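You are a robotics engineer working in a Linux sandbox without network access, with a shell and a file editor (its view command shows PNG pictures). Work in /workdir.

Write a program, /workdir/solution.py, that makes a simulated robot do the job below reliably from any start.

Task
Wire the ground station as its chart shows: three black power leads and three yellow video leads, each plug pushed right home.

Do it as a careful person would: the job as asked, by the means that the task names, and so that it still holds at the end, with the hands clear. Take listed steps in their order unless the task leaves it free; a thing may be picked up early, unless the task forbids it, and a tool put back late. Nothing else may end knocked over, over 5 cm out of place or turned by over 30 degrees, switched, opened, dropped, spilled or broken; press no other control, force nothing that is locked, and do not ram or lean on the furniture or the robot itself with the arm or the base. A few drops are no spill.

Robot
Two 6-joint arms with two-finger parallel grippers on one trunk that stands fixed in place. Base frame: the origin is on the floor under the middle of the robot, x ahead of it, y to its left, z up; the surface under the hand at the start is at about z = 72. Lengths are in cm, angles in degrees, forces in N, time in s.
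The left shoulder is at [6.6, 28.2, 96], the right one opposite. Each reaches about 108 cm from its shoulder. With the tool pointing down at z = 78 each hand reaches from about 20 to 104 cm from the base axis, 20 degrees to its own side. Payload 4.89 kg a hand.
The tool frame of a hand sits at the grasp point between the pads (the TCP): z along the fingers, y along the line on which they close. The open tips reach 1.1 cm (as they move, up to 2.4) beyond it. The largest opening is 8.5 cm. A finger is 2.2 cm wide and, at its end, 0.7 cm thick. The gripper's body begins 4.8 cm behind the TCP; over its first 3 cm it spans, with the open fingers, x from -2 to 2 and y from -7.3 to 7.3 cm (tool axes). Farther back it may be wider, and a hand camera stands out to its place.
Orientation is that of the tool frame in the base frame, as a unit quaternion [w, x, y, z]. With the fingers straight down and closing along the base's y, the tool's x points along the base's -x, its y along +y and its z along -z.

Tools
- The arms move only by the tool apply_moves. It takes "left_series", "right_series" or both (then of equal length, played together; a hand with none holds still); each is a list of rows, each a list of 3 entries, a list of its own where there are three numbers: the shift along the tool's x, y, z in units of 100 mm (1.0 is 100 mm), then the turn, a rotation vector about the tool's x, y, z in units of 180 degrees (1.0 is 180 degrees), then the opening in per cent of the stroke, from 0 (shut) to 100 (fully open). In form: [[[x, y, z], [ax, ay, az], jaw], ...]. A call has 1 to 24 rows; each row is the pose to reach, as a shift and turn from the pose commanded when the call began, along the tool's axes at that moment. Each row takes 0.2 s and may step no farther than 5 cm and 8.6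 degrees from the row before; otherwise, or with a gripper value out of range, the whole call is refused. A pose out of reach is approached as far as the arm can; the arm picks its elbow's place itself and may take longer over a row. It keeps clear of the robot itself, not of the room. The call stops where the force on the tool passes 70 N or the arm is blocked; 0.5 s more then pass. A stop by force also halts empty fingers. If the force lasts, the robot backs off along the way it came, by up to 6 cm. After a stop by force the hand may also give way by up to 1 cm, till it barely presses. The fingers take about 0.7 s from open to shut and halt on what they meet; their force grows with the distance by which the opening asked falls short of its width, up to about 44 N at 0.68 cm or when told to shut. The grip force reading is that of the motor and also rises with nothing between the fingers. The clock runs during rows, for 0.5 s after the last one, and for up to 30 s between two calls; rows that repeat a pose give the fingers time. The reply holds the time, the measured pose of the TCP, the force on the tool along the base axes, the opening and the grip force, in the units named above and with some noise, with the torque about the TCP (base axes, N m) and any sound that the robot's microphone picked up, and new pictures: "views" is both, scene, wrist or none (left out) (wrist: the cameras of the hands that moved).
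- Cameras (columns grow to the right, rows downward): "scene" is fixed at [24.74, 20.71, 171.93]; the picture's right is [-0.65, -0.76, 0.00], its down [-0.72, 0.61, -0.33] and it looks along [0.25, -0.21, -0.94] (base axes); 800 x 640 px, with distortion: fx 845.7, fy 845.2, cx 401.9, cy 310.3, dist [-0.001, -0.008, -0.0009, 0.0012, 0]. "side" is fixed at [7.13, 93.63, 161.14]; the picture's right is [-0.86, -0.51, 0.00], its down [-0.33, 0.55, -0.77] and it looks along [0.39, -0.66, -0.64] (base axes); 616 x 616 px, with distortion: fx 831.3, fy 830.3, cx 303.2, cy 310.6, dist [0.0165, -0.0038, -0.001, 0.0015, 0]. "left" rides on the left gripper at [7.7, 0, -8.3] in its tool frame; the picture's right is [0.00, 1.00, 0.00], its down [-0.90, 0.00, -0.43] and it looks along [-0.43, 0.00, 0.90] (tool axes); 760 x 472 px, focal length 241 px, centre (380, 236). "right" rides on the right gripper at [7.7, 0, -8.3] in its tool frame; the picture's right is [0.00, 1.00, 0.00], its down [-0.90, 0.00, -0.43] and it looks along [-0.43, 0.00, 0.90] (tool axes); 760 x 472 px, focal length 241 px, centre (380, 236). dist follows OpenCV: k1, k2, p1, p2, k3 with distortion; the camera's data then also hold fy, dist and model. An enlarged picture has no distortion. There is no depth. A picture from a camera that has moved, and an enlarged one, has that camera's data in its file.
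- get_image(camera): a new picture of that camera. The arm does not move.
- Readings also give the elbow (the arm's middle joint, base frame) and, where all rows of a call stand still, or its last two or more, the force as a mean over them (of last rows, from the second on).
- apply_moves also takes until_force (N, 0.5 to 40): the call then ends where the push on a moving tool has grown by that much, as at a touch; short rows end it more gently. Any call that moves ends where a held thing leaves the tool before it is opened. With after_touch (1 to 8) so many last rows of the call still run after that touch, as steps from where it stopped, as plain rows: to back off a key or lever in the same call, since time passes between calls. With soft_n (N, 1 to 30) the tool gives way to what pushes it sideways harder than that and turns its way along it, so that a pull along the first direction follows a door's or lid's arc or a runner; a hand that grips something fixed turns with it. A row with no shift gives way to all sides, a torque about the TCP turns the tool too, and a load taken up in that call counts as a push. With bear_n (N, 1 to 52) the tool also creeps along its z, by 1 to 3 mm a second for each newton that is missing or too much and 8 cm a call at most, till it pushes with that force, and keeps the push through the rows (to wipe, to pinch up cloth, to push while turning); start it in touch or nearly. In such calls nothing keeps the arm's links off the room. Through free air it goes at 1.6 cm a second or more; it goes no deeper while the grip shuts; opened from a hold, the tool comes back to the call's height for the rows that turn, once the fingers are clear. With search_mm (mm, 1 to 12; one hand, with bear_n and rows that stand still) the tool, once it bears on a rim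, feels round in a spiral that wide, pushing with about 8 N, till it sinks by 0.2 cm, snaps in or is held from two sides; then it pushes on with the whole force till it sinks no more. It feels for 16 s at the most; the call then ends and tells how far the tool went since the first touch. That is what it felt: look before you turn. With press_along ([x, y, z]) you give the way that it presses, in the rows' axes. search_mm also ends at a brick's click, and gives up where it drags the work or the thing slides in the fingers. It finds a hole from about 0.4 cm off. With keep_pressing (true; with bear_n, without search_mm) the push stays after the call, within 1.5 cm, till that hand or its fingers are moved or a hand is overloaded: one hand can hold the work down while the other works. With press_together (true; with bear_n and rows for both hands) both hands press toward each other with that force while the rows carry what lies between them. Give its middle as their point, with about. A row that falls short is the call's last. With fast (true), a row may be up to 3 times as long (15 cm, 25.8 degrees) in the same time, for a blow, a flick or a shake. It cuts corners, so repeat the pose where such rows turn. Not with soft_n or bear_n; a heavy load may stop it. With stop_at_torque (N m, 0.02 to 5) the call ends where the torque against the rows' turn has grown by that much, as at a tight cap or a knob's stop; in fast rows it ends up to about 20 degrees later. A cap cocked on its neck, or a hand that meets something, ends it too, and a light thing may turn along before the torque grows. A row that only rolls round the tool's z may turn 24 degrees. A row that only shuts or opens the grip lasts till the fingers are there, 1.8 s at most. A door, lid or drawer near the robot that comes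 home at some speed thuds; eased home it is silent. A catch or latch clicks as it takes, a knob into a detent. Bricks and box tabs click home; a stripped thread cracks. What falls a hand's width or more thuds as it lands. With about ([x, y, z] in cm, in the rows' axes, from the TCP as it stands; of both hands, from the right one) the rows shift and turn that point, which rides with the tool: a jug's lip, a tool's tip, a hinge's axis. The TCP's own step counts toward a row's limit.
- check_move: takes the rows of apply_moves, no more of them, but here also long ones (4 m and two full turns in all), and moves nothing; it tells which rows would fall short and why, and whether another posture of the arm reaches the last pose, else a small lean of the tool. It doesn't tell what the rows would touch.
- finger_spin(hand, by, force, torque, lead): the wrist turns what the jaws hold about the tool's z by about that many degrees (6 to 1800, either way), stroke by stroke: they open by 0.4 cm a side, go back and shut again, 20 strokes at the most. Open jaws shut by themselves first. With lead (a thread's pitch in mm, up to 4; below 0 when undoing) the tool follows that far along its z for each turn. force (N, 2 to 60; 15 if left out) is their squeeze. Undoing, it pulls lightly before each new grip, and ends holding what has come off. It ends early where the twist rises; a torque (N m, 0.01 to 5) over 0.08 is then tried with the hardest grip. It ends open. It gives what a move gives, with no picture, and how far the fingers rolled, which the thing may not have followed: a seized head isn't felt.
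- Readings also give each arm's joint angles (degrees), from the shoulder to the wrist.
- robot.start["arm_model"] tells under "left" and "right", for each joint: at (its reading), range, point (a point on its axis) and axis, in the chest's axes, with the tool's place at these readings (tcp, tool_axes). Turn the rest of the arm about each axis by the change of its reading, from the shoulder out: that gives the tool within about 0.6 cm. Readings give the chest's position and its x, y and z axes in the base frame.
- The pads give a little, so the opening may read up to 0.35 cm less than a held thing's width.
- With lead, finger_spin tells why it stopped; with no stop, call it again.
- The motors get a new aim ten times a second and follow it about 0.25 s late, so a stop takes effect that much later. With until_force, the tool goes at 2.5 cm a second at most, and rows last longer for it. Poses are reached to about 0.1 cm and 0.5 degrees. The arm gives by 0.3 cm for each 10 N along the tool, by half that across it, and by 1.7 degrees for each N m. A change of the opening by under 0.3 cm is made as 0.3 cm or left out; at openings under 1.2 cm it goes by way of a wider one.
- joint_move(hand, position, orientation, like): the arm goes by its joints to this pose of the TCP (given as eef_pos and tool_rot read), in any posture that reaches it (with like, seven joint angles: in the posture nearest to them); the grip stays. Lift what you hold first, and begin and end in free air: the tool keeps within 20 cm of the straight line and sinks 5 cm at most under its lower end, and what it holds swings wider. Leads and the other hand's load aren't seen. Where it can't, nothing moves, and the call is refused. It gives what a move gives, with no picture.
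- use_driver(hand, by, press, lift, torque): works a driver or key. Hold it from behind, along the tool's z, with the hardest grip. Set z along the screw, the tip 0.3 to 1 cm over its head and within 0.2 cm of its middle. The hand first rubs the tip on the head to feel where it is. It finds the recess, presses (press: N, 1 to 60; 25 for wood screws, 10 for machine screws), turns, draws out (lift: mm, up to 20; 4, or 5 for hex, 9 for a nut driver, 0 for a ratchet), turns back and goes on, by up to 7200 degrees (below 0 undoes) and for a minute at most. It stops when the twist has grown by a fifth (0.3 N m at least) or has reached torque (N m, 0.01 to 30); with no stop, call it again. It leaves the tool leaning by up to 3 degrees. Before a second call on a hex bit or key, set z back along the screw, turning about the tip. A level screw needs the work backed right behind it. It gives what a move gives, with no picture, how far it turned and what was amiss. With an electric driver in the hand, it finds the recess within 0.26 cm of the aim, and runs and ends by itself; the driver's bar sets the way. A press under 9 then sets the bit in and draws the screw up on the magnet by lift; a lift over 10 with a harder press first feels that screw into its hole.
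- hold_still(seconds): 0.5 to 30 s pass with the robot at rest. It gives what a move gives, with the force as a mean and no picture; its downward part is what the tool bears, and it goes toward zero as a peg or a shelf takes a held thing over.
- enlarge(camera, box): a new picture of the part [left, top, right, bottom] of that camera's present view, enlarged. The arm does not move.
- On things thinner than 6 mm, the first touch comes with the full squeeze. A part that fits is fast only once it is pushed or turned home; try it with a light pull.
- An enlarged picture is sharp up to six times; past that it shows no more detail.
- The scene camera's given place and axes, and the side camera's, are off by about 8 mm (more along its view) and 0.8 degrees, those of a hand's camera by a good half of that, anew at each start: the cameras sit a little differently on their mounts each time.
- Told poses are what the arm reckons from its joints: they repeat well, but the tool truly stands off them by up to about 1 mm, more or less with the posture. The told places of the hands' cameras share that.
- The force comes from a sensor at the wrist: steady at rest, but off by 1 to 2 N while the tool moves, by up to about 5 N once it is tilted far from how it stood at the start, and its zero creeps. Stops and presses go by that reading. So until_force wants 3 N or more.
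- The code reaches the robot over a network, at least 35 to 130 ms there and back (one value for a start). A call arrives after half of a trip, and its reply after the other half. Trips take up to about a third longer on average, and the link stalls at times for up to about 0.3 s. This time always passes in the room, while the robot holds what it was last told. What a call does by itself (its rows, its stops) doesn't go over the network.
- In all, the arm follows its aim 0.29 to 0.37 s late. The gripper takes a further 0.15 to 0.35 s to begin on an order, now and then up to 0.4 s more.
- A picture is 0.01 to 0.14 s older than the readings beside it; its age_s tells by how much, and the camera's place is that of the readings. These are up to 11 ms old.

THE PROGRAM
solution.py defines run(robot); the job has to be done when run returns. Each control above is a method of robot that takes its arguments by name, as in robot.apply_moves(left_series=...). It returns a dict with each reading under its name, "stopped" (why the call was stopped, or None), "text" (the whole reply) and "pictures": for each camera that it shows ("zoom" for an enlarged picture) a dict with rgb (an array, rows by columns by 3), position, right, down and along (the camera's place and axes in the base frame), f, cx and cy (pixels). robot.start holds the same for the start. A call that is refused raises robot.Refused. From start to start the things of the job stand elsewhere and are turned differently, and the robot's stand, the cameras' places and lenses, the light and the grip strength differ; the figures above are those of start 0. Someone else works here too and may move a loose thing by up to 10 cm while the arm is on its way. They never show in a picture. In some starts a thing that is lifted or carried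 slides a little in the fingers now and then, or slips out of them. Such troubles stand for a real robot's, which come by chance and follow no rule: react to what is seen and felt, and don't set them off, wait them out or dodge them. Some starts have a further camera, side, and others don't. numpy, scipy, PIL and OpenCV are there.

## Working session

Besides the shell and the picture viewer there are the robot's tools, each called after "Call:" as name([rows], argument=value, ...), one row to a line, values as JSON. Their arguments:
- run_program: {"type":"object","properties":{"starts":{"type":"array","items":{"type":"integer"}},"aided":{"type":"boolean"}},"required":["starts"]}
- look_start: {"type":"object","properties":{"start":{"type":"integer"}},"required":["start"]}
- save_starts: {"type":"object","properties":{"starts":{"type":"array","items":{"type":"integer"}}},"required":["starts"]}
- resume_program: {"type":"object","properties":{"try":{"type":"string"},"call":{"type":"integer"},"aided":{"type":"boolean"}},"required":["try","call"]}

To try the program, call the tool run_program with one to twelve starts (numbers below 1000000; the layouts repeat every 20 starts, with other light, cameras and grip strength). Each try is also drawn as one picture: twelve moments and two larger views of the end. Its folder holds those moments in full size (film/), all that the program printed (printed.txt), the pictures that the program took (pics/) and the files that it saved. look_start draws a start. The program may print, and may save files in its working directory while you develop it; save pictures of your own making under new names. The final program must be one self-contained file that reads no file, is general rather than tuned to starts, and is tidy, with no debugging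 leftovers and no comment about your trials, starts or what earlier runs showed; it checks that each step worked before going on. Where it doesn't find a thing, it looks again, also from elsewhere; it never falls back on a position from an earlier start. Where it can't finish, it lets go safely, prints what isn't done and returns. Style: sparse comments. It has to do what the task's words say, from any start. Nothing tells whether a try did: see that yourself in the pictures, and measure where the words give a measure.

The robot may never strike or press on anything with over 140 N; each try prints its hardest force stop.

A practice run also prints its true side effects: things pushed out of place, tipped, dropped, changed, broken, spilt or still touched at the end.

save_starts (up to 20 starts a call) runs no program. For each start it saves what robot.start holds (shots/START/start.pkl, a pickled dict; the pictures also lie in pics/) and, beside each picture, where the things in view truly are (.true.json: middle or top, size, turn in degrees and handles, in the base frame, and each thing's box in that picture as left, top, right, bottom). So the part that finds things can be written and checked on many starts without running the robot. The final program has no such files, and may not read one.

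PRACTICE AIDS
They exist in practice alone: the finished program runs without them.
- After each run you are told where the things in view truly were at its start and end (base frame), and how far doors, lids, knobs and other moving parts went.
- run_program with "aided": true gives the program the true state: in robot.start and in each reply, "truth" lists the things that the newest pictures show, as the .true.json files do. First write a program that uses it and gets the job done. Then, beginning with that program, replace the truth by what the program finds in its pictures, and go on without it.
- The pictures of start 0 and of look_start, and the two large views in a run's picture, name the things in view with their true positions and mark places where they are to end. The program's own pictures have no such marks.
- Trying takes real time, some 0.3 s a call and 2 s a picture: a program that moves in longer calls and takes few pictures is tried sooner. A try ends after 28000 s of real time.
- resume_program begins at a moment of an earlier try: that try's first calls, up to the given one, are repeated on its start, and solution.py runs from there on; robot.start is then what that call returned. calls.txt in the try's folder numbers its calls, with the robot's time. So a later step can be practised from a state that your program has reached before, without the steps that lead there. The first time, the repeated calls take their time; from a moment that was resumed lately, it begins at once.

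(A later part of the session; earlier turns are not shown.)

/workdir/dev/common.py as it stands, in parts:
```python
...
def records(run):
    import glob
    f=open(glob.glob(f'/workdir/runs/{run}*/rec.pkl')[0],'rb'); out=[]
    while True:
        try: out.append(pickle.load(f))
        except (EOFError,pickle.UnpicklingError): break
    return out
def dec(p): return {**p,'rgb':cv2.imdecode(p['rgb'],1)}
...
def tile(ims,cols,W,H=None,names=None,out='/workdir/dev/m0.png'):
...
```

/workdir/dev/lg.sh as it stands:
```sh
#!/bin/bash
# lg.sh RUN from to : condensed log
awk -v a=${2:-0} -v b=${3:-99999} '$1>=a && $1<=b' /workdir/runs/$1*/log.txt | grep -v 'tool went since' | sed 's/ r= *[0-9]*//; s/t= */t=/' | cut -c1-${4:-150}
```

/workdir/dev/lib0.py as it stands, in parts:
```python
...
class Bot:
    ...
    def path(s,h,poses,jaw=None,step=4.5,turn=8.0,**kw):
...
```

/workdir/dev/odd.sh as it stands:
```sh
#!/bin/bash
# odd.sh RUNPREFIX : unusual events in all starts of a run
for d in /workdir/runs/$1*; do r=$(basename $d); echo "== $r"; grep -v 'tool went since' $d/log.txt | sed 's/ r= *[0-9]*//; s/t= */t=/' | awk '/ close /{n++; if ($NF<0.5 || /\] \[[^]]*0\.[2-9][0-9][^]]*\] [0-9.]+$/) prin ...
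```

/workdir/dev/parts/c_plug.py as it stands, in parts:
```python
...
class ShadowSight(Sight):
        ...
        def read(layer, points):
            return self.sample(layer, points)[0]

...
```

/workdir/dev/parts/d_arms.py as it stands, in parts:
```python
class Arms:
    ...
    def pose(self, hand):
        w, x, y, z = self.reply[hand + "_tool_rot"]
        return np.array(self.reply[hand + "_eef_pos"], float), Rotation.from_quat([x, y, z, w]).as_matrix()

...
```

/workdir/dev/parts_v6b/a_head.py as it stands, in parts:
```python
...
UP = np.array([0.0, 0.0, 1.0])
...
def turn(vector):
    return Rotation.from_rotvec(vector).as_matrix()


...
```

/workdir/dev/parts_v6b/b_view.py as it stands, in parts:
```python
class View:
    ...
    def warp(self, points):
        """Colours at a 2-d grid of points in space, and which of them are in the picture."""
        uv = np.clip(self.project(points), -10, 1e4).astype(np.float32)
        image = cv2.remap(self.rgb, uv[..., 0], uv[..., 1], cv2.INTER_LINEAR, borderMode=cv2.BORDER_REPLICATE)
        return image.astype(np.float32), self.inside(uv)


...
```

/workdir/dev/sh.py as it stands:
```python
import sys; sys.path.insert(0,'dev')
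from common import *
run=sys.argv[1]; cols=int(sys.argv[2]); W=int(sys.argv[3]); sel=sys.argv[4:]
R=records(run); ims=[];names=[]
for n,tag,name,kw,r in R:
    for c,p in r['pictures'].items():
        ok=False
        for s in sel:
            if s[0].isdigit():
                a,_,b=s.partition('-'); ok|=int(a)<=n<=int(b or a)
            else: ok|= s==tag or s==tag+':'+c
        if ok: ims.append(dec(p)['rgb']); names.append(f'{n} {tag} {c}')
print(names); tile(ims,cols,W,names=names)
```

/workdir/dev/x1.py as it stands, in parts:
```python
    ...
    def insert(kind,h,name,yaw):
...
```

Call:
run_program(starts=[3306,5526,7702,8845,9100,11217,13333,15549,17768,19992,22118,24407])

```text
start 3306: the program ran to its end; ended at 1350 s after 552 calls; force stops 0; side effects: none; picture: runs/032_start3306/film.png
truly, at the start (base frame, cm): power lead middle [40.6, 30.1, 72.3]; power plug middle [36.9, 20.4, 72.6], turned 169.0 degrees; power plug middle [40.2, 19.7, 72.6], turned 170.0 degrees; power lead middle [43.8, 33.5, 72.3]; power plug middle [44.7, 23.1, 72.6], turned 156.0 degrees; power plug middle [48.0, 23.9, 72.6], turned -159.0 degrees; power lead middle [54.5, 30.6, 72.2]; power plug middle [52.1, 20.9, 72.6], turned -113.0 degrees; power plug middle [55.4, 20.0, 72.6], turned -21.0 degrees; video lead middle [45.7, 0.6, 72.4]; video plug middle [44.3, 11.4, 72.6], turned -1.0 degrees; video plug middle [47.7, 10.7, 72.6], turned 0.0 degrees; video lead middle [45.1, -6.6, 72.2]; video plug middle [42.9, 3.6, 72.6], turned -171.0 degrees; video plug middle [45.8, 4.1, 72.6], turned -169.0 degrees; video lead middle [52.7, -13.4, 72.3]
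truly, at the end (base frame, cm): power lead middle [60.0, -2.3, 86.3]; power plug middle [60.8, -10.0, 76.8], turned 90.0 degrees; power plug middle [60.4, 4.7, 76.8], turned -110.0 degrees; power lead middle [58.6, 20.0, 84.6]; power plug middle [60.4, 9.5, 76.8], turned 98.0 degrees; power plug middle [60.7, 30.5, 76.8], turned -71.0 degrees; power lead middle [59.3, 17.3, 86.2]; power plug middle [60.4, 14.3, 76.8], turned 111.0 degrees; power plug middle [60.6, 22.5, 76.8], turned -58.0 degrees; video lead middle [60.8, 17.5, 78.8]; video plug middle [65.6, 22.5, 76.6], turned 74.0 degrees; video plug middle [66.7, 14.3, 76.6], turned -102.0 degrees; video lead middle [62.0, 2.0, 86.1]; video plug middle [66.7, 4.7, 76.6], turned 73.0 degrees; video plug middle [60.8, -4.0, 76.6], turned -94.0 degrees; video lead middle [62.3, 19.7, 80.0]

start 5526: the program ran to its end; ended at 1387 s after 546 calls; force stops 0; side effects: none; picture: runs/032_start5526/film.png
truly, at the start (base frame, cm): power lead middle [40.6, 30.1, 72.3]; power plug middle [36.9, 20.4, 72.6], turned 169.0 degrees; power plug middle [40.2, 19.7, 72.6], turned 170.0 degrees; power lead middle [43.8, 33.5, 72.3]; power plug middle [44.7, 23.1, 72.6], turned 156.0 degrees; power plug middle [48.0, 23.9, 72.6], turned -159.0 degrees; power lead middle [54.5, 30.6, 72.2]; power plug middle [52.1, 20.9, 72.6], turned -113.0 degrees; power plug middle [55.4, 20.0, 72.6], turned -21.0 degrees; video lead middle [45.7, 0.6, 72.4]; video plug middle [44.3, 11.4, 72.6], turned -1.0 degrees; video plug middle [47.7, 10.7, 72.6], turned 0.0 degrees; video lead middle [45.1, -6.6, 72.2]; video plug middle [42.9, 3.6, 72.6], turned -171.0 degrees; video plug middle [45.8, 4.1, 72.6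], turned -169.0 degrees; video lead middle [52.7, -13.4, 72.3]
truly, at the end (base frame, cm): power lead middle [60.1, -2.6, 86.3]; power plug middle [60.8, -10.0, 76.8], turned 111.0 degrees; power plug middle [60.4, 4.7, 76.8], turned -85.0 degrees; power lead middle [58.5, 20.0, 84.7]; power plug middle [60.4, 9.5, 76.8], turned 107.0 degrees; power plug middle [60.6, 30.5, 76.8], turned -70.0 degrees; power lead middle [55.9, 17.9, 84.5]; power plug middle [60.4, 14.3, 76.8], turned 87.0 degrees; power plug middle [60.5, 22.5, 76.9], turned -55.0 degrees; video lead middle [61.2, 17.1, 79.6]; video plug middle [65.6, 22.5, 76.6], turned 87.0 degrees; video plug middle [66.7, 14.3, 76.6], turned -109.0 degrees; video lead middle [68.4, -2.6, 82.5]; video plug middle [60.8, -4.0, 76.6], turned -108.0 degrees; video plug middle [66.7, 4.7, 76.6], turned 51.0 degrees; video lead middle [62.3, 19.7, 80.2]

start 7702: the program ran to its end; ended at 2118 s after 873 calls; force stops 0; side effects: none; picture: runs/032_start7702/film.png
truly, at the start (base frame, cm): power lead middle [49.7, 15.6, 72.4]; power plug middle [46.0, 6.0, 72.6], turned -13.0 degrees; power plug middle [49.1, 5.2, 72.6], turned -9.0 degrees; power lead middle [53.2, 12.7, 72.3]; power plug middle [52.9, 2.3, 72.6], turned -67.0 degrees; power plug middle [56.3, 2.8, 72.6], turned -98.0 degrees; power lead middle [64.0, 22.4, 72.2]; power plug middle [60.4, 12.8, 72.6], turned -52.0 degrees; power plug middle [63.7, 11.9, 72.6], turned -56.0 degrees; video lead middle [48.1, -16.8, 72.3]; video plug middle [45.1, -6.6, 72.6], turned -27.0 degrees; video plug middle [48.5, -6.2, 72.6], turned -139.0 degrees; video lead middle [54.0, -24.2, 72.3]; video plug middle [53.9,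 -13.6, 72.6], turned -43.0 degrees; video plug middle [57.2, -14.1, 72.6], turned -155.0 degrees; video lead middle [64.5, -8.8, 72.2]
truly, at the end (base frame, cm): power lead middle [68.9, 9.9, 84.9]; power plug middle [70.4, -0.5, 76.8], turned 106.0 degrees; power plug middle [70.6, 20.5, 76.8], turned -86.0 degrees; power lead middle [76.1, 9.4, 80.9]; power plug middle [70.6, 12.5, 76.8], turned -73.0 degrees; power plug middle [70.4, 4.3, 76.8], turned 129.0 degrees; power lead middle [75.9, -11.3, 82.7]; power plug middle [70.4, -5.3, 76.8], turned 87.0 degrees; power plug middle [70.8, -20.0, 76.8], turned -8.0 degrees; video lead middle [78.1, -11.9, 82.2]; video plug middle [70.8, -14.0, 76.6], turned 44.0 degrees; video plug middle [76.7, -5.3, 76.6], turned 55.0 degrees; video lead middle [80.2, 9.7, 79.9]; video plug middle [76.7, -0.5, 76.6], turned -106.0 degrees; video plug middle [75.6, 20.5, 76.6], turned 50.0 degrees; video lead middle [72.0, 6.1, 79.5]
advance: the plug did not go into monitor VIDEO
advance: the plug did not go into monitor VIDEO
advance: the plug did not go into monitor VIDEO
advance: stopped in row 24 (right hand): the held thing left the tool; the commanded pose is now the measured one
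advance: the fingers did not close on one plug
advance: the fingers did not close on one plug
advance: the lead was held back
advance: the fingers did not close on one plug
advance: the fingers did not close on one plug

start 8845: the program ran to its end; ended at 1675 s after 665 calls; force stops 0; side effects: none; picture: runs/032_start8845/film.png
truly, at the start (base frame, cm): power lead middle [50.7, 19.5, 72.3]; power plug middle [46.0, 9.8, 72.6], turned -20.0 degrees; power plug middle [49.5, 9.5, 72.6], turned -31.0 degrees; power lead middle [56.0, 26.1, 72.3]; power plug middle [53.0, 16.3, 72.7], turned 57.0 degrees; power plug middle [56.2, 15.7, 72.6], turned -29.0 degrees; power lead middle [60.0, 16.8, 72.2]; power plug middle [60.5, 6.2, 72.6], turned -121.0 degrees; power plug middle [63.6, 7.4, 72.6], turned 0.0 degrees; video lead middle [50.0, -14.7, 72.3]; video plug middle [45.5, -5.0, 72.6], turned 14.0 degrees; video plug middle [48.8, -4.2, 72.6], turned 16.0 degrees; video lead middle [50.4, -18.6, 72.5]; video plug middle [53.1, -8.0, 72.6], turned -16.0 degrees; video plug middle [57.8, -10.8, 72.6], turned -27.0 degrees; video lead middle [64.0, -17.6, 72.2]
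truly, at the end (base frame, cm): power lead middle [75.3, -8.9, 82.9]; power plug middle [70.4, -0.3, 76.8], turned -141.0 degrees; power plug middle [70.8, -15.0, 76.8], turned 62.0 degrees; power lead middle [74.5, 15.4, 82.0]; power plug middle [70.7, 25.5, 76.8], turned -73.0 degrees; power plug middle [70.4, 4.5, 76.8], turned 128.0 degrees; power lead middle [67.9, 13.0, 86.2]; power plug middle [70.4, 9.3, 76.8], turned 95.0 degrees; power plug middle [70.6, 17.5, 76.8], turned -80.0 degrees; video lead middle [82.4, 12.6, 81.0]; video plug middle [76.7, 9.3, 76.6], turned -129.0 degrees; video plug middle [75.6, 17.5, 76.6], turned 146.0 degrees; video lead middle [79.0, -6.6, 83.1]; video plug middle [70.8, -9.0, 76.6], turned 114.0 degrees; video plug middle [76.7, -0.3, 76.6], turned -89.0 degrees; video lead middle [74.0, 14.3, 82.1]
advance: the fingers did not close on one plug
advance: the fingers did not close on one plug
advance: the plug did not go into hub 12 V

start 9100: the program ran to its end; ended at 1448 s after 589 calls; force stops 0; side effects: none; picture: runs/032_start9100/film.png
truly, at the start (base frame, cm): power lead middle [39.0, 26.1, 72.3]; power plug middle [36.0, 16.3, 72.6], turned -159.0 degrees; power plug middle [39.1, 15.7, 72.6], turned -118.0 degrees; power lead middle [43.0, 12.2, 72.3]; power plug middle [43.3, 1.8, 72.6], turned -128.0 degrees; power plug middle [46.7, 2.5, 72.6], turned -30.0 degrees; power lead middle [54.3, 15.9, 72.2]; power plug middle [51.5, 6.2, 72.6], turned -103.0 degrees; power plug middle [54.8, 5.3, 72.6], turned -38.0 degrees; video lead middle [37.5, -11.2, 72.3]; video plug middle [35.3, -0.8, 72.6], turned -31.0 degrees; video plug middle [38.7, -0.6, 72.6], turned -143.0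 degrees; video lead middle [43.7, -15.7, 72.3]; video plug middle [43.4, -5.1, 72.6], turned -42.0 degrees; video plug middle [46.8, -5.5, 72.6], turned -154.0 degrees; video lead middle [53.3, -12.7, 72.2]
truly, at the end (base frame, cm): power lead middle [63.9, 10.4, 83.6]; power plug middle [60.4, -0.5, 76.8], turned 156.0 degrees; power plug middle [60.6, 20.5, 76.8], turned -123.0 degrees; power lead middle [65.9, -12.0, 82.1]; power plug middle [60.4, -5.3, 76.8], turned -71.0 degrees; power plug middle [60.8, -20.0, 76.8], turned 131.0 degrees; power lead middle [55.5, 7.2, 82.5]; power plug middle [60.4, 4.3, 76.8], turned 93.0 degrees; power plug middle [60.6, 12.5, 76.8], turned -56.0 degrees; video lead middle [70.3, 9.7, 80.0]; video plug middle [66.7, -0.5, 76.6], turned -116.0 degrees; video plug middle [65.6, 20.5, 76.6], turned 57.0 degrees; video lead middle [68.5, -12.5, 82.6]; video plug middle [60.8, -14.0, 76.6], turned -110.0 degrees; video plug middle [66.7, -5.3, 76.6], turned 52.0 degrees; video lead middle [61.2, 7.0, 79.9]

start 11217: the program ran to its end; ended at 1417 s after 589 calls; force stops 0; side effects: none; picture: runs/032_start11217/film.png
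truly, at the start (base frame, cm): power lead middle [41.3, 35.8, 72.3]; power plug middle [41.8, 25.4, 72.6], turned -75.0 degrees; power plug middle [45.1, 26.1, 72.6], turned -81.0 degrees; power lead middle [47.5, 35.2, 72.3]; power plug middle [49.3, 24.9, 72.6], turned -81.0 degrees; power plug middle [52.5, 26.1, 72.6], turned -73.0 degrees; power lead middle [58.6, 27.3, 72.2]; power plug middle [55.0, 17.7, 72.6], turned -52.0 degrees; power plug middle [58.3, 16.8, 72.6], turned -69.0 degrees; video lead middle [47.5, 2.8, 72.3]; video plug middle [42.7, 12.2, 72.6], turned -11.0 degrees; video plug middle [46.0, 13.3, 72.6], turned 0.0 degrees; video lead middle [54.8, -3.5, 72.3]; video plug middle [47.7, 4.3, 72.6], turned 133.0 degrees; video plug middle [50.6, 6.2, 72.6], turned -6.0 degrees; video lead middle [59.0, -4.5, 72.7]
truly, at the end (base frame, cm): power lead middle [68.3, 21.3, 83.6]; power plug middle [65.6, 30.5, 76.8], turned -71.0 degrees; power plug middle [65.4, 9.5, 76.8], turned 129.0 degrees; power lead middle [61.7, -2.6, 84.0]; power plug middle [65.8, -10.0, 76.8], turned 94.0 degrees; power plug middle [65.4, 4.7, 76.8], turned -72.0 degrees; power lead middle [64.5, 17.5, 86.6]; power plug middle [65.4, 14.3, 76.8], turned 93.0 degrees; power plug middle [65.6, 22.5, 76.8], turned -63.0 degrees; video lead middle [74.0, 18.1, 86.1]; video plug middle [70.6, 22.5, 76.6], turned 67.0 degrees; video plug middle [71.7, 14.3, 76.6], turned -83.0 degrees; video lead middle [67.2, 1.8, 86.2]; video plug middle [71.7, 4.7, 76.6], turned 72.0 degrees; video plug middle [65.8, -4.0, 76.6], turned -97.0 degrees; video lead middle [67.1, 20.0, 78.7]
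advance: the fingers did not close on one plug

start 13333: the program ran to its end; ended at 1295 s after 542 calls; force stops 0; side effects: none; picture: runs/032_start13333/film.png
truly, at the start (base frame, cm): power lead middle [52.6, 34.8, 72.3]; power plug middle [47.8, 25.6, 72.6], turned -87.0 degrees; power plug middle [51.1, 24.5, 72.6], turned -96.0 degrees; power lead middle [46.8, 22.7, 72.6]; power plug middle [48.7, 12.5, 72.6], turned 15.0 degrees; power plug middle [51.8, 13.8, 72.6], turned 19.0 degrees; power lead middle [58.9, 21.8, 72.3]; power plug middle [60.8, 11.6, 72.6], turned -67.0 degrees; power plug middle [64.0, 12.8, 72.6], turned -72.0 degrees; video lead middle [48.0, -8.2, 72.3]; video plug middle [45.2, 2.0, 72.6], turned -28.0 degrees; video plug middle [48.6, 2.4, 72.6], turned -140.0 degrees; video lead middle [54.5, -5.3, 72.3]; video plug middle [53.5, 5.3, 72.6], turned -38.0 degrees; video plug middle [56.9, 5.0, 72.6], turned -150.0 degrees; video lead middle [63.5, -5.3, 72.3]
truly, at the end (base frame, cm): power lead middle [75.7, -2.0, 82.5]; power plug middle [70.4, 4.7, 76.8], turned -72.0 degrees; power plug middle [70.8, -10.0, 76.8], turned 129.0 degrees; power lead middle [67.4, 20.1, 78.9]; power plug middle [70.4, 9.5, 76.8], turned 59.0 degrees; power plug middle [70.6, 30.5, 76.8], turned -37.0 degrees; power lead middle [70.1, 17.6, 86.7]; power plug middle [70.4, 14.3, 76.8], turned 98.0 degrees; power plug middle [70.6, 22.5, 76.8], turned -72.0 degrees; video lead middle [72.7, 2.5, 83.1]; video plug middle [76.7, 4.7, 76.6], turned 77.0 degrees; video plug middle [70.8, -4.0, 76.6], turned -94.0 degrees; video lead middle [71.5, 17.3, 78.7]; video plug middle [75.6, 22.5, 76.6], turned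 105.0 degrees; video plug middle [76.7, 14.3, 76.6], turned -119.0 degrees; video lead middle [72.5, 19.7, 79.5]

start 15549: the program ran to its end; ended at 1314 s after 542 calls; force stops 0; side effects: none; picture: runs/032_start15549/film.png
truly, at the start (base frame, cm): power lead middle [36.7, 15.2, 72.3]; power plug middle [34.9, 4.9, 72.6], turned -87.0 degrees; power plug middle [38.3, 4.9, 72.6], turned -93.0 degrees; power lead middle [46.4, 13.8, 72.3]; power plug middle [42.6, 4.1, 72.6], turned -99.0 degrees; power plug middle [45.9, 3.4, 72.6], turned -105.0 degrees; power lead middle [54.0, 14.2, 72.3]; power plug middle [52.4, 3.9, 72.6], turned -136.0 degrees; power plug middle [55.8, 3.9, 72.6], turned -2.0 degrees; video lead middle [39.6, -21.9, 72.3]; video plug middle [35.5, -12.1, 72.6], turned -58.0 degrees; video plug middle [38.8, -11.3, 72.6], turned -128.0 degrees; video lead middle [42.0, -13.3, 72.2]; video plug middle [39.6, -2.7, 72.6], turned -15.0 degrees; video plug middle [43.0, -3.0, 72.6], turned -168.0 degrees; video lead middle [54.1, -19.0, 72.2]
truly, at the end (base frame, cm): power lead middle [59.6, 9.9, 85.1]; power plug middle [60.4, -0.5, 76.8], turned 109.0 degrees; power plug middle [60.6, 20.5, 76.8], turned -89.0 degrees; power lead middle [55.9, -12.6, 80.5]; power plug middle [60.8, -20.0, 76.8], turned 78.0 degrees; power plug middle [60.4, -5.3, 76.8], turned -66.0 degrees; power lead middle [58.2, 7.4, 86.0]; power plug middle [60.4, 4.3, 76.8], turned 92.0 degrees; power plug middle [60.6, 12.5, 76.8], turned -69.0 degrees; video lead middle [61.9, -8.0, 86.1]; video plug middle [66.7, -5.3, 76.6], turned 79.0 degrees; video plug middle [60.8, -14.0, 76.6], turned -99.0 degrees; video lead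 middle [68.6, 8.5, 86.3]; video plug middle [65.6, 12.5, 76.6], turned 68.0 degrees; video plug middle [66.7, 4.3, 76.6], turned -76.0 degrees; video lead middle [61.9, 10.4, 78.9]

start 17768: the program ran to its end; ended at 1350 s after 549 calls; force stops 0; side effects: none; picture: runs/032_start17768/film.png
truly, at the start (base frame, cm): power lead middle [49.3, 26.2, 72.3]; power plug middle [45.8, 16.4, 72.6], turned -97.0 degrees; power plug middle [49.1, 15.8, 72.6], turned -103.0 degrees; power lead middle [55.9, 17.5, 72.3]; power plug middle [52.2, 7.8, 72.6], turned -98.0 degrees; power plug middle [55.6, 7.1, 72.6], turned -104.0 degrees; power lead middle [63.6, 17.4, 72.3]; power plug middle [61.6, 7.2, 72.6], turned -88.0 degrees; power plug middle [65.0, 7.1, 72.6], turned -94.0 degrees; video lead middle [51.1, -14.2, 72.3]; video plug middle [46.0, -4.5, 72.6], turned -157.0 degrees; video plug middle [49.4, -4.1, 72.6], turned -160.0 degrees; video lead middle [56.0, -11.0, 72.3]; video plug middle [54.0, -0.6, 72.6], turned -4.0 degrees; video plug middle [57.3, -0.4, 72.6], turned -159.0 degrees; video lead middle [63.9, -12.2, 72.2]
truly, at the end (base frame, cm): power lead middle [68.6, 15.0, 84.6]; power plug middle [70.4, 4.5, 76.8], turned 98.0 degrees; power plug middle [70.6, 25.5, 76.8], turned -80.0 degrees; power lead middle [75.7, -7.0, 82.5]; power plug middle [70.4, -0.3, 76.8], turned -65.0 degrees; power plug middle [70.8, -15.0, 76.8], turned 128.0 degrees; power lead middle [68.7, 12.8, 86.4]; power plug middle [70.4, 9.3, 76.8], turned 93.0 degrees; power plug middle [70.6, 17.5, 76.8], turned -71.0 degrees; video lead middle [74.0, 14.7, 84.1]; video plug middle [75.6, 25.5, 76.6], turned 87.0 degrees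; video plug middle [76.7, 4.5, 76.6], turned -102.0 degrees; video lead middle [72.8, -2.3, 82.9]; video plug middle [76.7, -0.3, 76.6], turned 79.0 degrees; video plug middle [70.8, -9.0, 76.6], turned -100.0 degrees; video lead middle [71.3, 12.1, 79.6]

start 19992: the program ran to its end; ended at 1341 s after 553 calls; force stops 0; side effects: none; picture: runs/032_start19992/film.png
truly, at the start (base frame, cm): power lead middle [36.9, 25.6, 72.0]; power plug middle [40.9, 16.0, 72.6], turned 32.0 degrees; power plug middle [43.8, 17.8, 72.6], turned 32.0 degrees; power lead middle [46.4, 19.8, 72.2]; power plug middle [45.3, 9.2, 72.6], turned -141.0 degrees; power plug middle [48.6, 10.0, 72.6], turned -102.0 degrees; power lead middle [59.2, 26.9, 72.2]; power plug middle [54.9, 18.2, 72.6], turned -175.0 degrees; power plug middle [57.7, 16.4, 72.6], turned -41.0 degrees; video lead middle [43.3, -14.9, 72.3]; video plug middle [39.8, -4.8, 72.6], turned -24.0 degrees; video plug middle [43.2, -4.3, 72.6], turned -136.0 degrees; video lead middle [50.4, -1.2, 72.3]; video plug middle [53.3, 9.0, 72.6], turned -59.0 degrees; video plug middle [56.4, 7.5, 72.6], turned -171.0 degrees; video lead middle [55.8, -16.6, 72.3]
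truly, at the end (base frame, cm): power lead middle [69.4, 15.0, 83.2]; power plug middle [65.4, 4.5, 76.8], turned -147.0 degrees; power plug middle [65.6, 25.5, 76.8], turned -90.0 degrees; power lead middle [70.7, -7.3, 82.5]; power plug middle [65.4, -0.3, 76.8], turned -79.0 degrees; power plug middle [65.8, -15.0, 76.8], turned 125.0 degrees; power lead middle [62.3, 12.5, 85.1]; power plug middle [65.4, 9.3, 76.8], turned 92.0 degrees; power plug middle [65.6, 17.5, 76.8], turned -51.0 degrees; video lead middle [68.3, 14.7, 83.7]; video plug middle [70.6, 25.5, 76.6], turned 72.0 degrees; video plug middle [71.7, 4.5, 76.6], turned -90.0 degrees; video lead middle [66.1, 12.0, 80.1]; video plug middle [70.6, 17.5, 76.6], turned 89.0 degrees; video plug middle [71.7, 9.3, 76.6], turned -110.0 degrees; video lead middle [65.8, -1.8, 79.6]

start 22118: the program ran to its end; ended at 1329 s after 546 calls; force stops 0; side effects: none; picture: runs/032_start22118/film.png
truly, at the start (base frame, cm): power lead middle [36.9, 24.4, 72.3]; power plug middle [35.4, 14.1, 72.6], turned -86.0 degrees; power plug middle [38.8, 14.2, 72.6], turned -91.0 degrees; power lead middle [42.4, 17.2, 72.3]; power plug middle [41.0, 6.8, 72.6], turned -85.0 degrees; power plug middle [44.4, 6.9, 72.6], turned -91.0 degrees; power lead middle [54.2, 27.1, 72.2]; power plug middle [51.1, 17.4, 72.6], turned -74.0 degrees; power plug middle [54.3, 16.6, 72.6], turned -42.0 degrees; video lead middle [47.4, 1.4, 72.2]; video plug middle [49.0, 8.2, 72.6], turned 12.0 degrees; video plug middle [52.1, 9.4, 72.6], turned -150.0 degrees; video lead middle [44.1, -14.4, 72.3]; video plug middle [42.0, -4.0, 72.6], turned -161.0 degrees; video plug middle [45.4, -3.8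, 72.6], turned -98.0 degrees; video lead middle [54.0, -14.8, 72.2]
truly, at the end (base frame, cm): power lead middle [64.5, 15.5, 81.5]; power plug middle [60.6, 25.5, 76.8], turned -70.0 degrees; power plug middle [60.4, 4.5, 76.8], turned 128.0 degrees; power lead middle [56.0, -7.5, 79.8]; power plug middle [60.8, -15.0, 76.8], turned 74.0 degrees; power plug middle [60.4, -0.3, 76.8], turned -59.0 degrees; power lead middle [58.0, 12.4, 85.9]; power plug middle [60.4, 9.3, 76.8], turned 90.0 degrees; power plug middle [60.6, 17.5, 76.8], turned -58.0 degrees; video lead middle [63.5, 13.1, 79.3]; video plug middle [65.6, 17.5, 76.6], turned 162.0 degrees; video plug middle [66.7, 9.3, 76.6], turned -175.0 degrees; video lead middle [62.9, 14.9, 79.8]; video plug middle [65.6, 25.5, 76.6], turned 103.0 degrees; video plug middle [66.7, 4.5, 76.6], turned -118.0 degrees; video lead middle [60.1, -1.5, 79.5]

start 24407: the program ran to its end; ended at 1354 s after 543 calls; force stops 0; side effects: none; picture: runs/032_start24407/film.png
truly, at the start (base frame, cm): power lead middle [40.1, 10.3, 72.3]; power plug middle [40.9, 0.0, 72.6], turned -73.0 degrees; power plug middle [44.2, 0.8, 72.6], turned -79.0 degrees; power lead middle [48.7, 14.5, 72.3]; power plug middle [47.6, 4.2, 72.6], turned -84.0 degrees; power plug middle [51.0, 4.3, 72.6], turned -90.0 degrees; power lead middle [57.7, 9.3, 72.3]; power plug middle [56.8, -1.1, 72.6], turned -82.0 degrees; power plug middle [60.2, -0.8, 72.6], turned -88.0 degrees; video lead middle [40.9, -29.9, 72.3]; video plug middle [39.7, -19.3, 72.6], turned -37.0 degrees; video plug middle [43.1, -19.5, 72.6], turned -149.0 degrees; video lead middle [50.6, -20.1, 72.3]; video plug middle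 [47.9, -9.9, 72.6], turned -28.0 degrees; video plug middle [51.3, -9.5, 72.6], turned -140.0 degrees; video lead middle [57.9, -20.2, 72.3]
truly, at the end (base frame, cm): power lead middle [64.2, 4.9, 85.0]; power plug middle [65.4, -5.5, 76.8], turned 101.0 degrees; power plug middle [65.6, 15.5, 76.8], turned -83.0 degrees; power lead middle [60.9, -17.6, 81.6]; power plug middle [65.8, -25.0, 76.8], turned 85.0 degrees; power plug middle [65.4, -10.3, 76.8], turned -66.0 degrees; power lead middle [62.5, 2.6, 85.7]; power plug middle [65.4, -0.7, 76.8], turned 82.0 degrees; power plug middle [65.6, 7.5, 76.8], turned -64.0 degrees; video lead middle [70.6, 3.4, 86.8]; video plug middle [70.6, 7.5, 76.6], turned 76.0 degrees; video plug middle [71.7, -0.7, 76.6], turned -95.0 degrees; video lead middle [67.7, 5.2, 79.1]; video plug middle [70.6, 15.5, 76.6], turned 102.0 degrees; video plug middle [71.7, -5.5, 76.6], turned -118.0 degrees; video lead middle [65.2, -11.7, 79.2]
```

```bash
cd /workdir; dev/odd.sh 032 150
```

```text
== 032_start11217
 209 t=508    [pinch] stopped in row 6 (left hand): the force on the tool changed by as much as was asked; the commanded pose now li
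 377 t=905 socket blue 5 V None
 388 t=926 doubt 0.10
 394 t=943 gap blue 5 V 0.10
 397 t=948    [draw_out] heard: pop
close 13 hanging 12
== 032_start13333
 338 t=801 socket hub 5 V None
 528 t=1260 grasp right [0.38 -0.04 0.41] 0.49 1.19
close 12 hanging 12
== 032_start15549
  79 t=182 grasp left [0.05 -0.04 0.07] 0.57 1.20
close 12 hanging 12
== 032_start17768
 343 t=832 socket hub 5 V None
 352 t=850 doubt None
close 12 hanging 12
== 032_start19992
 254 t=602 socket OUT None
 339 t=812 socket hub 5 V None
 522 t=1259 socket hub 12 V None
close 12 hanging 13
== 032_start22118
 107 t=254 socket blue VIDEO None
close 12 hanging 13
== 032_start24407
 337 t=828 grasp right [0.64 -0.02 0.68] 0.93 1.23
 353 t=873 socket blue 5 V None
 362 t=892 doubt -0.16
close 12 hanging 12
== 032_start3306
 366 t=889 doubt 0.36
 372 t=905 gap blue 5 V -0.26
close 12 hanging 12
== 032_start5526
 337 t=844 socket hub 5 V None
 346 t=863 doubt None
 352 t=882 gap hub 5 V None
 370 t=933    [rise] stopped in row 22 (left hand): the force on the tool changed by as much as was asked; the commanded pose now l
close 12 hanging 12
== 032_start7702
 280 t=683 pushed [0.36 -0.48 0.35] False
 288 t=699 pushed [0.43 0.14 -0.46] False
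 291 t=702 grasp right [-0.31 0.09 -0.44] 0.80 1.20
 291 t=702 TROUBLE advance the plug did not go into monitor VIDEO
 299 t=724    [draw_out] heard: pop
 339 t=808 grasp right [0.21 0.16 0.32] 0.99 1.20
 348 t=840 pushed [0.39 -0.53 0.34] False
 356 t=856 pushed [0.31 -0.02 -0.61] False
 359 t=859 grasp right [-0.25 0.14 -0.39] 0.79 1.20
 359 t=859 TROUBLE advance the plug did not go into monitor VIDEO
 367 t=881    [draw_out] heard: pop
 416 t=998 pushed [-0.60 -0.08 1.09] False
 426 t=1032 pushed [-0.19 0.58 1.09] False
 438 t=1069 pushed [-0.23 -0.32 -0.46] False
 441 t=1071 grasp right [-0.37 0.09 -0.45] 0.80 1.20
 441 t=1071 TROUBLE advance the plug did not go into monitor VIDEO
 449 t=1093    [draw_out] heard: pop
 522 t=1282    [hand_over] heard: thud | stopped in row 24 (right hand): the held thing left the tool
 522 t=1282 TROUBLE advance stopped in row 24 (right hand): the held thing left the tool; the commanded pose is now the measured one
 534 t=1318    [pinch] stopped in row 6 (right hand): the force on the tool changed by as much as was asked; the commanded pose now l
 539 t=1324    [pinch] stopped in row 6 (right hand): the force on the tool changed by as much as was asked; the commanded pose now l
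 552 t=1357    [pinch] stopped in row 6 (right hand): the force on the tool changed by as much as was asked; the commanded pose now l
 557 t=1362    [pinch] stopped in row 6 (right hand): the force on the tool changed by as much as was asked; the commanded pose now l
 573 t=1399    [pick] stopped in row 17 (right hand): the held thing left the tool
 578 t=1414 TROUBLE advance the lead was held back
 588 t=1441    [pinch] stopped in row 6 (right hand): the force on the tool changed by as much as was asked; the commanded pose now l
 653 t=1584 socket hub 5 V None
 777 t=1895    [pinch] stopped in row 6 (right hand): the force on the tool changed by as much as was asked; the commanded pose now l
 859 t=2082 grasp right [0.31 0.06 0.42] 0.52 1.24
close 19 hanging 15
== 032_start8845
 479 t=1207    [pinch] stopped in row 6 (left hand): the force on the tool changed by as much as was asked; the commanded pose now li
 502 t=1262    [pinch] stopped in row 6 (left hand): the force on the tool changed by as much as was asked; the commanded pose now li
 578 t=1442 pushed [0.55 -0.09 0.28] False
 590 t=1476 pushed [0.73 -0.15 0.53] False
 600 t=1511 pushed [0.86 -0.21 0.77] False
 612 t=1550 pushed [0.78 -0.23 0.57] False
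 613 t=1551 TROUBLE advance the plug did not go into hub 12 V
close 15 hanging 14
== 032_start9100
 380 t=924 socket hub 5 V None
 389 t=942 doubt None
 576 t=1413 grasp right [1.06 -0.09 1.19] 0.24 1.25
close 12 hanging 14
```

```bash
cd /workdir && dev/lg.sh 032_start7702 225 525 135 | grep -v -E 'stopped in row [12] \(|hanging|close'; python dev/sh.py 032_start7702 4 480 262-292 335-360 405-442
```

```text
 233 t=568 grasp right [-0.01 0.12 -0.02] 0.99 1.24
 249 t=593 grasp left [-0.00 -0.03 -0.00] 0.97 1.24
 255 t=606 grasp left [0.04 -0.05 0.04] 0.93 1.24
 255 t=606 socket OUT [0.04 -0.01 0.00]
 259 t=616    [seat] heard: snap
 260 t=617 pushed [0.13 -0.02 -0.12] True
 263 t=620 gap OUT -0.04
 271 t=650 grasp right [0.13 0.14 0.19] 0.99 1.20
 271 t=650 socket monitor VIDEO [-0.01 -0.04 0.00]
 277 t=663 search 0.03
 280 t=683 pushed [0.36 -0.48 0.35] False
 283 t=685 grasp right [-0.05 0.10 -0.07] 0.81 1.20
 283 t=685 socket monitor VIDEO [0.04 0.02 0.00]
 288 t=699 pushed [0.43 0.14 -0.46] False
 291 t=702 grasp right [-0.31 0.09 -0.44] 0.80 1.20
 291 t=702 TROUBLE advance the plug did not go into monitor VIDEO
 299 t=724    [draw_out] heard: pop
 317 t=752 grasp right [0.05 0.15 0.08] 0.99 1.24
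 323 t=765 grasp left [0.04 -0.03 0.06] 0.93 1.24
 323 t=765 socket OUT [-0.01 0.00 0.00]
 327 t=775    [seat] heard: snap
 328 t=776 pushed [0.14 -0.02 -0.11] True
 331 t=779 gap OUT 0.02
 339 t=808 grasp right [0.21 0.16 0.32] 0.99 1.20
 339 t=808 socket monitor VIDEO [0.01 -0.00 0.00]
 345 t=820 search -0.08
 348 t=840 pushed [0.39 -0.53 0.34] False
 351 t=842 grasp right [0.03 0.17 0.04] 0.82 1.20
 351 t=842 socket monitor VIDEO [-0.00 -0.01 0.00]
 356 t=856 pushed [0.31 -0.02 -0.61] False
 359 t=859 grasp right [-0.25 0.14 -0.39] 0.79 1.20
 359 t=859 TROUBLE advance the plug did not go into monitor VIDEO
 367 t=881    [draw_out] heard: pop
 385 t=909 grasp right [0.06 0.13 0.07] 0.99 1.20
 391 t=922 grasp left [0.01 -0.01 0.01] 0.93 1.24
 391 t=922 socket OUT [0.01 -0.02 0.00]
 397 t=934 search -0.06
 398 t=938 pushed [0.06 0.06 -0.09] True
 401 t=940 gap OUT -0.06
 409 t=968 grasp right [0.12 0.14 0.15] 0.99 1.20
 409 t=968 socket monitor VIDEO [-0.02 -0.03 0.00]
 415 t=981 search -0.04
 416 t=998 pushed [-0.60 -0.08 1.09] False
 419 t=1000 grasp right [0.06 0.09 0.07] 0.82 1.20
 419 t=1000 socket monitor VIDEO [0.01 -0.01 0.00]
 425 t=1015 search -0.05
 426 t=1032 pushed [-0.19 0.58 1.09] False
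 429 t=1034 grasp right [0.05 0.10 0.06] 0.81 1.20
 429 t=1034 socket monitor VIDEO [0.02 0.03 0.00]
 435 t=1048 search -0.20
 438 t=1069 pushed [-0.23 -0.32 -0.46] False
 441 t=1071 grasp right [-0.37 0.09 -0.45] 0.80 1.20
 441 t=1071 TROUBLE advance the plug did not go into monitor VIDEO
 449 t=1093    [draw_out] heard: pop
 467 t=1122 grasp right [0.01 0.12 0.02] 0.99 1.24
 473 t=1135 grasp left [0.05 -0.05 0.08] 0.91 1.24
 473 t=1135 socket OUT [0.01 -0.01 0.00]
 477 t=1145    [seat] heard: snap
 478 t=1146 pushed [0.09 -0.03 -0.14] True
 481 t=1148 gap OUT 0.00
 489 t=1178 grasp right [0.07 0.13 0.08] 0.99 1.24
 489 t=1178 socket monitor VIDEO [0.02 -0.03 0.00]
 493 t=1188    [seat] heard: snap
 494 t=1189 pushed [0.12 0.04 -0.17] True
 497 t=1192 gap monitor VIDEO -0.06
 503 t=1213 LEAD power blue 5 V hub 5 V
 506 t=1222 table ((1.55, 0.83, [-9.99 13.22]), (1.00, 0.89, [-17.48 2.78]), (1.00, 0.81, [-24.36 6.44]), (1.00, 0.80, [-14.15 3.25]))
 509 t=1230 table ((1.55, 1.00, [-9.95 13.26]), (1.08, 0.98, [-6.69 12.31]))
 513 t=1236 pinched right [-9.95 13.26 -2.80] 1.24
 522 t=1282    [hand_over] heard: thud | stopped in row 24 (right hand): the held thing left the tool
 522 t=1282 TROUBLE advance stopped in row 24 (right hand): the held thing left the tool; the commanded pose is now the measured one
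['263 measure zoom', '271 seat zoom', '283 seat zoom', '291 seat zoom', '339 seat zoom', '351 seat zoom', '359 seat zoom', '409 seat zoom', '419 seat zoom', '429 seat zoom', '441 seat zoom']
```

View /workdir/dev/m0.png

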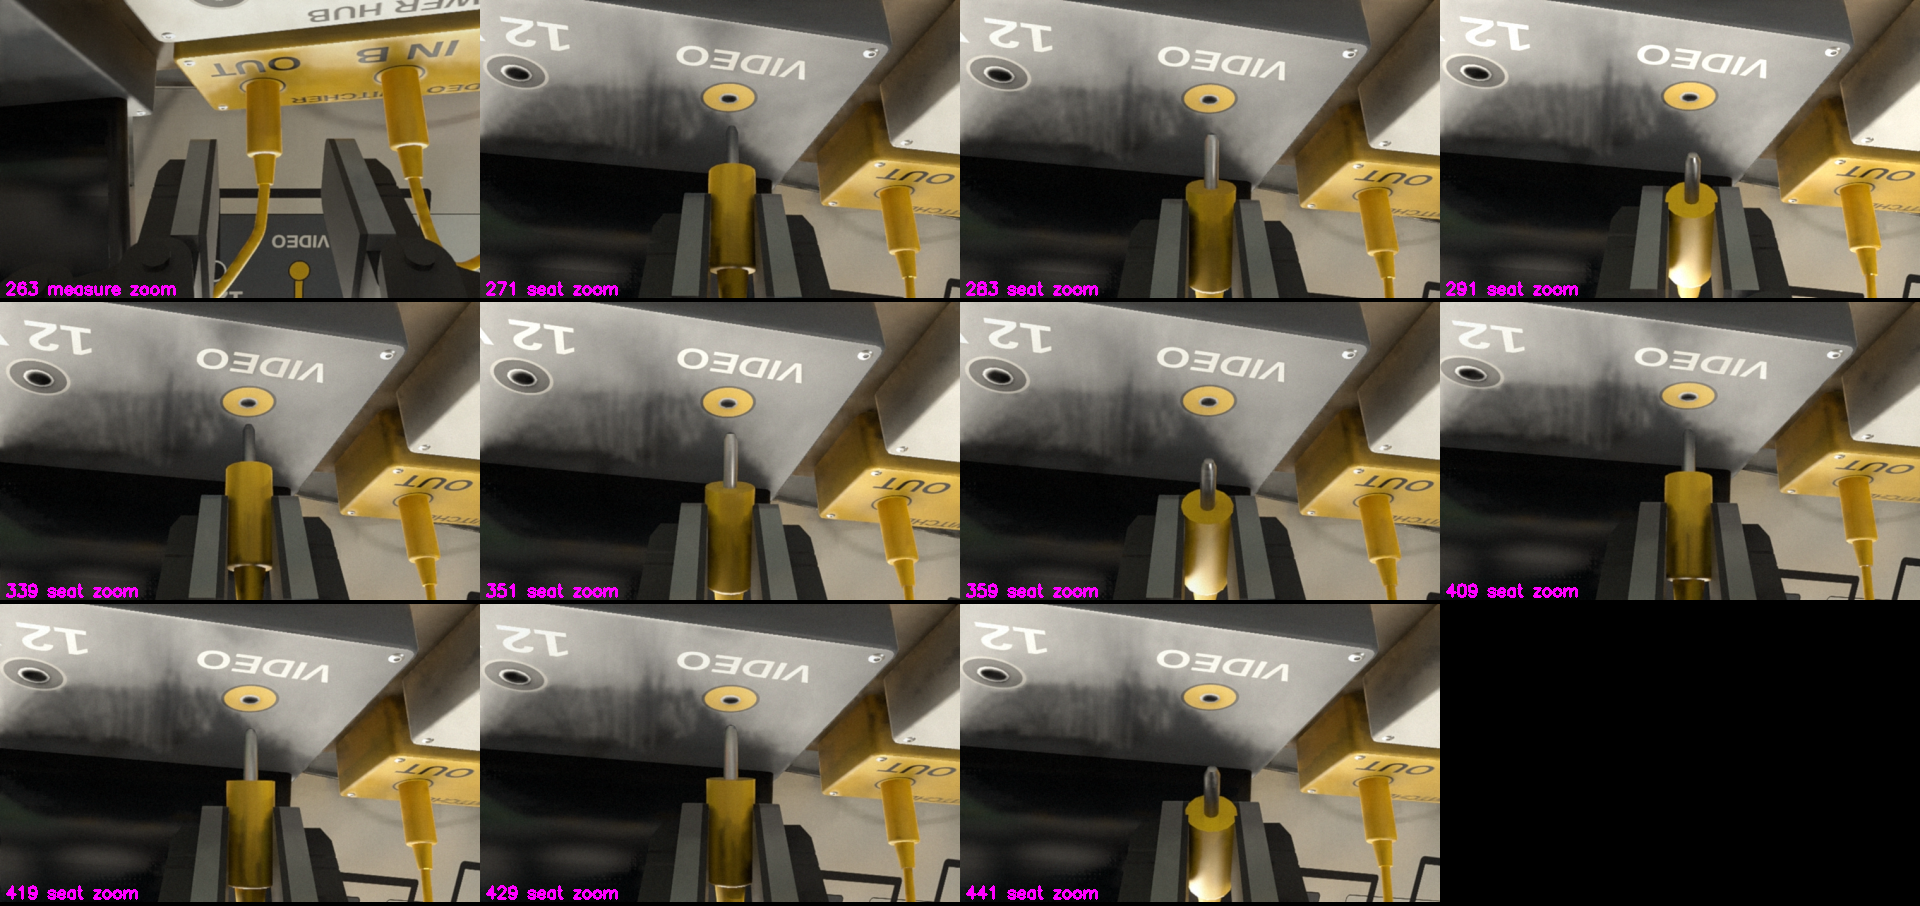

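```bash
cd /workdir && grep -E 'survey|grasp right|pushed|search' runs/032_start7702/log.txt | sed 's/ r= *[0-9]*//' | cut -c1-120 | head -24; python dev/fo.py 032_start7702 right 264 281; python dev/fo.py 032_start7702 right 484 495; python dev/fo.py 032_start7702 right 409 416; cat > dev/t4.py <<'E'
import sys; sys.path.insert(0,'dev')
from common import *
exec(''.join(open('dev/parts/'+f).read() for f in('a_head.py','b_view.py','c_board.py','c_plug.py')))
run=sys.argv[1]; h=sys.argv[2]; sel=list(map(int,sys.argv[3:]))
R=records(run); cal=[r[3] for r in R if r[2]=='note:cal'][-1]; print(cal['mount'][h])
ims=[];names=[]
for n,tag,name,kw,r in R:
    if h+'_eef_pos' in r:
        w,x,y,z=r[h+'_tool_rot']; pose=(np.array(r[h+'_eef_pos']),Rotation.from_quat([x,y,z,w]).as_matrix())
    if n in sel and 'zoom' in r['pictures']:
        v=View(dec(r['pictures']['zoom']),cal['mount'][h])
        ax=turn([0,np.radians(30),0])@UP; a,b=np.arange(3.2,-3.6,-0.012),np.arange(-1.5,1.5,0.012)
        P=1.88*UP+a[:,None,None]*ax+b[None,:,None]*np.array([0,1.,0])
        im,_=v.warp(pose[0]+P@pose[1].T); im[:,len(b)//2]=(255,0,255); ims.append(im); names.append(n)
tile(ims,min(7,len(ims)),255,570,names=names)
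E
python dev/t4.py 032_start7702 right 233 271 283 317 339 351 385 409 419 467 489 291 441
```

```text
  13 t=   26 survey left (9, 8, 10, 12, 10, 10) [70.36 -0.49 75.49] 0.11 0.08
  27 t=   56 survey right (12, 10, 9, 8, 9, 8) [70.22 -0.35 75.55] 0.07 0.05
  61 t=  152 grasp right [-0.01 0.15 -0.02] 0.99 1.20
  83 t=  191 grasp right [0.07 0.11 0.12] 0.97 1.20
  88 t=  202 pushed [0.19 0.03 -0.19] True
 104 t=  245 pushed [0.19 0.07 -0.09] True
 145 t=  357 grasp right [-0.01 0.11 -0.02] 0.99 1.24
 167 t=  396 grasp right [0.04 0.12 0.05] 0.95 1.20
 174 t=  410 pushed [0.12 0.03 -0.12] True
 191 t=  454 search -0.15
 192 t=  457 pushed [0.28 0.01 -0.09] True
 233 t=  568 grasp right [-0.01 0.12 -0.02] 0.99 1.24
 260 t=  617 pushed [0.13 -0.02 -0.12] True
 271 t=  650 grasp right [0.13 0.14 0.19] 0.99 1.20
 277 t=  663 search 0.03
 280 t=  683 pushed [0.36 -0.48 0.35] False
 283 t=  685 grasp right [-0.05 0.10 -0.07] 0.81 1.20
 288 t=  699 pushed [0.43 0.14 -0.46] False
 291 t=  702 grasp right [-0.31 0.09 -0.44] 0.80 1.20
 317 t=  752 grasp right [0.05 0.15 0.08] 0.99 1.24
 328 t=  776 pushed [0.14 -0.02 -0.11] True
 339 t=  808 grasp right [0.21 0.16 0.32] 0.99 1.20
 345 t=  820 search -0.08
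 348 t=  840 pushed [0.39 -0.53 0.34] False
264 rise apply_moves {'left_series': 24, 'until_force': 4} [  3.86 -24.77  15.86] [ 0.3  1.1 -0.8] 1.2 None
265 rise apply_moves {'left_series': 24, 'until_force': 4} [  3.86 -24.77  15.87] [-0.2  1.4 -0.8] 1.2 None
266 rise apply_moves {'left_series': 15, 'until_force': 4} [  3.86 -24.77  15.87] [ 0.1  1.2 -0.6] 1.2 None
267 park apply_moves {'left_series': 24} [  3.87 -24.75  15.86] [ 0.2  1.8 -0.4] 1.2 None
268 park apply_moves {'left_series': 16} [  3.86 -24.77  15.87] [ 0.8  1.5 -1.2] 1.2 None
269 seat apply_moves {'right_series': 19} [ -1.67 -13.85  10.89] [0.  0.1 0. ] 1.2 None
270 seat apply_moves {'right_series': 4} [ -0.61 -13.77   5.65] [0.6 0.6 0.2] 1.2 None
272 seat apply_moves {'right_series': 22, 'until_force': 5} [  0.62 -13.88   4.81] [ 0.9 -0.3 -0.6] 1.2 None
273 seat apply_moves {'right_series': 2} [ -0.58 -13.93   4.87] [ 0.7  0.2 -0.2] 1.2 None
274 seat apply_moves {'right_series': 2, 'until_force': 7} [ -0.58 -13.92   4.66] [1.4 0.3 1.2] 1.2 stopped in row 2 (
275 seat apply_moves {'right_series': 2, 'until_force': 7} [ -0.59 -13.92   4.66] [1.5 0.4 0.9] 1.2 stopped in row 2 (
276 seat apply_moves {'right_series': 2, 'until_force': 7} [ -0.6  -13.92   4.66] [1.6 0.3 1.3] 1.2 stopped in row 2 (
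277 seat apply_moves {'right_series': 2, 'until_force': 7} [ -0.62 -13.92   4.66] [1.3 0.5 1.5] 1.2 stopped in row 2 (
278 seat apply_moves {'right_series': 6, 'bear_n': 36, 'search_mm': 5} [ -0.54 -14.48   4.37] [4.8 0.1 7.8] 1.2 None
279 seat apply_moves {'right_series': 6, 'bear_n': 36} [ -0.23 -14.39   3.73] [12.   2.7 30.3] 1.2 None
280 seat apply_moves {'right_series': 1} [ -0.35 -14.42   3.65] [10.   2.6 19.1] 1.2 None
281 seat apply_moves {'right_series': 4} [ -0.72 -14.51   5.51] [0.8 0.1 0.3] 1.2 None
484 rise apply_moves {'left_series': 10, 'until_force': 4} [  3.85 -24.93  16.13] [0.2 1.4 0.4] 1.24 None
485 park apply_moves {'left_series': 24} [  3.85 -24.91  16.13] [ 0.8  2.2 -0.1] 1.24 None
486 park apply_moves {'left_series': 16} [  3.84 -24.94  16.14] [ 0.   1.1 -0.1] 1.24 None
487 seat apply_moves {'right_series': 19} [ -1.73 -13.89  10.91] [-0.1 -0.4  1.4] 1.24 None
488 seat apply_moves {'right_series': 4} [ -0.73 -13.81   5.58] [0.3 0.  1.9] 1.24 None
490 seat apply_moves {'right_series': 22, 'until_force': 5} [  0.53 -13.84   4.68] [ 0.4 -0.9  0.8] 1.24 None
491 seat apply_moves {'right_series': 2} [ -0.71 -13.91   4.75] [1.7 0.  1.1] 1.24 None
492 seat apply_moves {'right_series': 2, 'until_force': 7} [ -0.66 -13.83   4.13] [2.3 1.1 4.8] 1.24 None
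493 seat apply_moves {'right_series': 6, 'bear_n': 36} [ -0.7  -13.87   2.95] [-2.  -0.7 32.8] 1.24 None
494 seat apply_moves {'right_series': 1} [ -0.68 -13.87   2.96] [-0.3  0.3 23.4] 1.24 None
495 release apply_moves {'right_series': 1} [ -0.69 -13.87   2.96] [ 0.1 -0.3  2. ] 2.75 None
410 seat apply_moves {'right_series': 22, 'until_force': 5} [  0.53 -13.85   4.79] [ 0.7 -0.7  1.2] 1.2 None
411 seat apply_moves {'right_series': 2} [ -0.74 -13.96   4.75] [ 0.8 -0.1  0.1] 1.2 None
412 seat apply_moves {'right_series': 2, 'until_force': 7} [ -0.73 -13.95   4.5 ] [1.  0.2 0.9] 1.2 stopped in row 2 (
413 seat apply_moves {'right_series': 2, 'until_force': 7} [ -0.74 -13.96   4.5 ] [1.2 0.4 1.4] 1.2 stopped in row 2 (
414 seat apply_moves {'right_series': 2, 'until_force': 7} [ -0.75 -13.96   4.5 ] [1.  0.6 1.6] 1.2 stopped in row 2 (
415 seat apply_moves {'right_series': 2, 'until_force': 7} [ -0.77 -13.96   4.5 ] [1.5 0.2 2.1] 1.2 stopped in row 2 (
416 seat apply_moves {'right_series': 6, 'bear_n': 36, 'search_mm': 5} [ -1.4  -13.97   4.32] [ 2.  -4.3  9.7] 1.2 None
[-0.32737586 -0.2671613   0.10731667  0.0005766  -0.0057912  -0.00544551]
```

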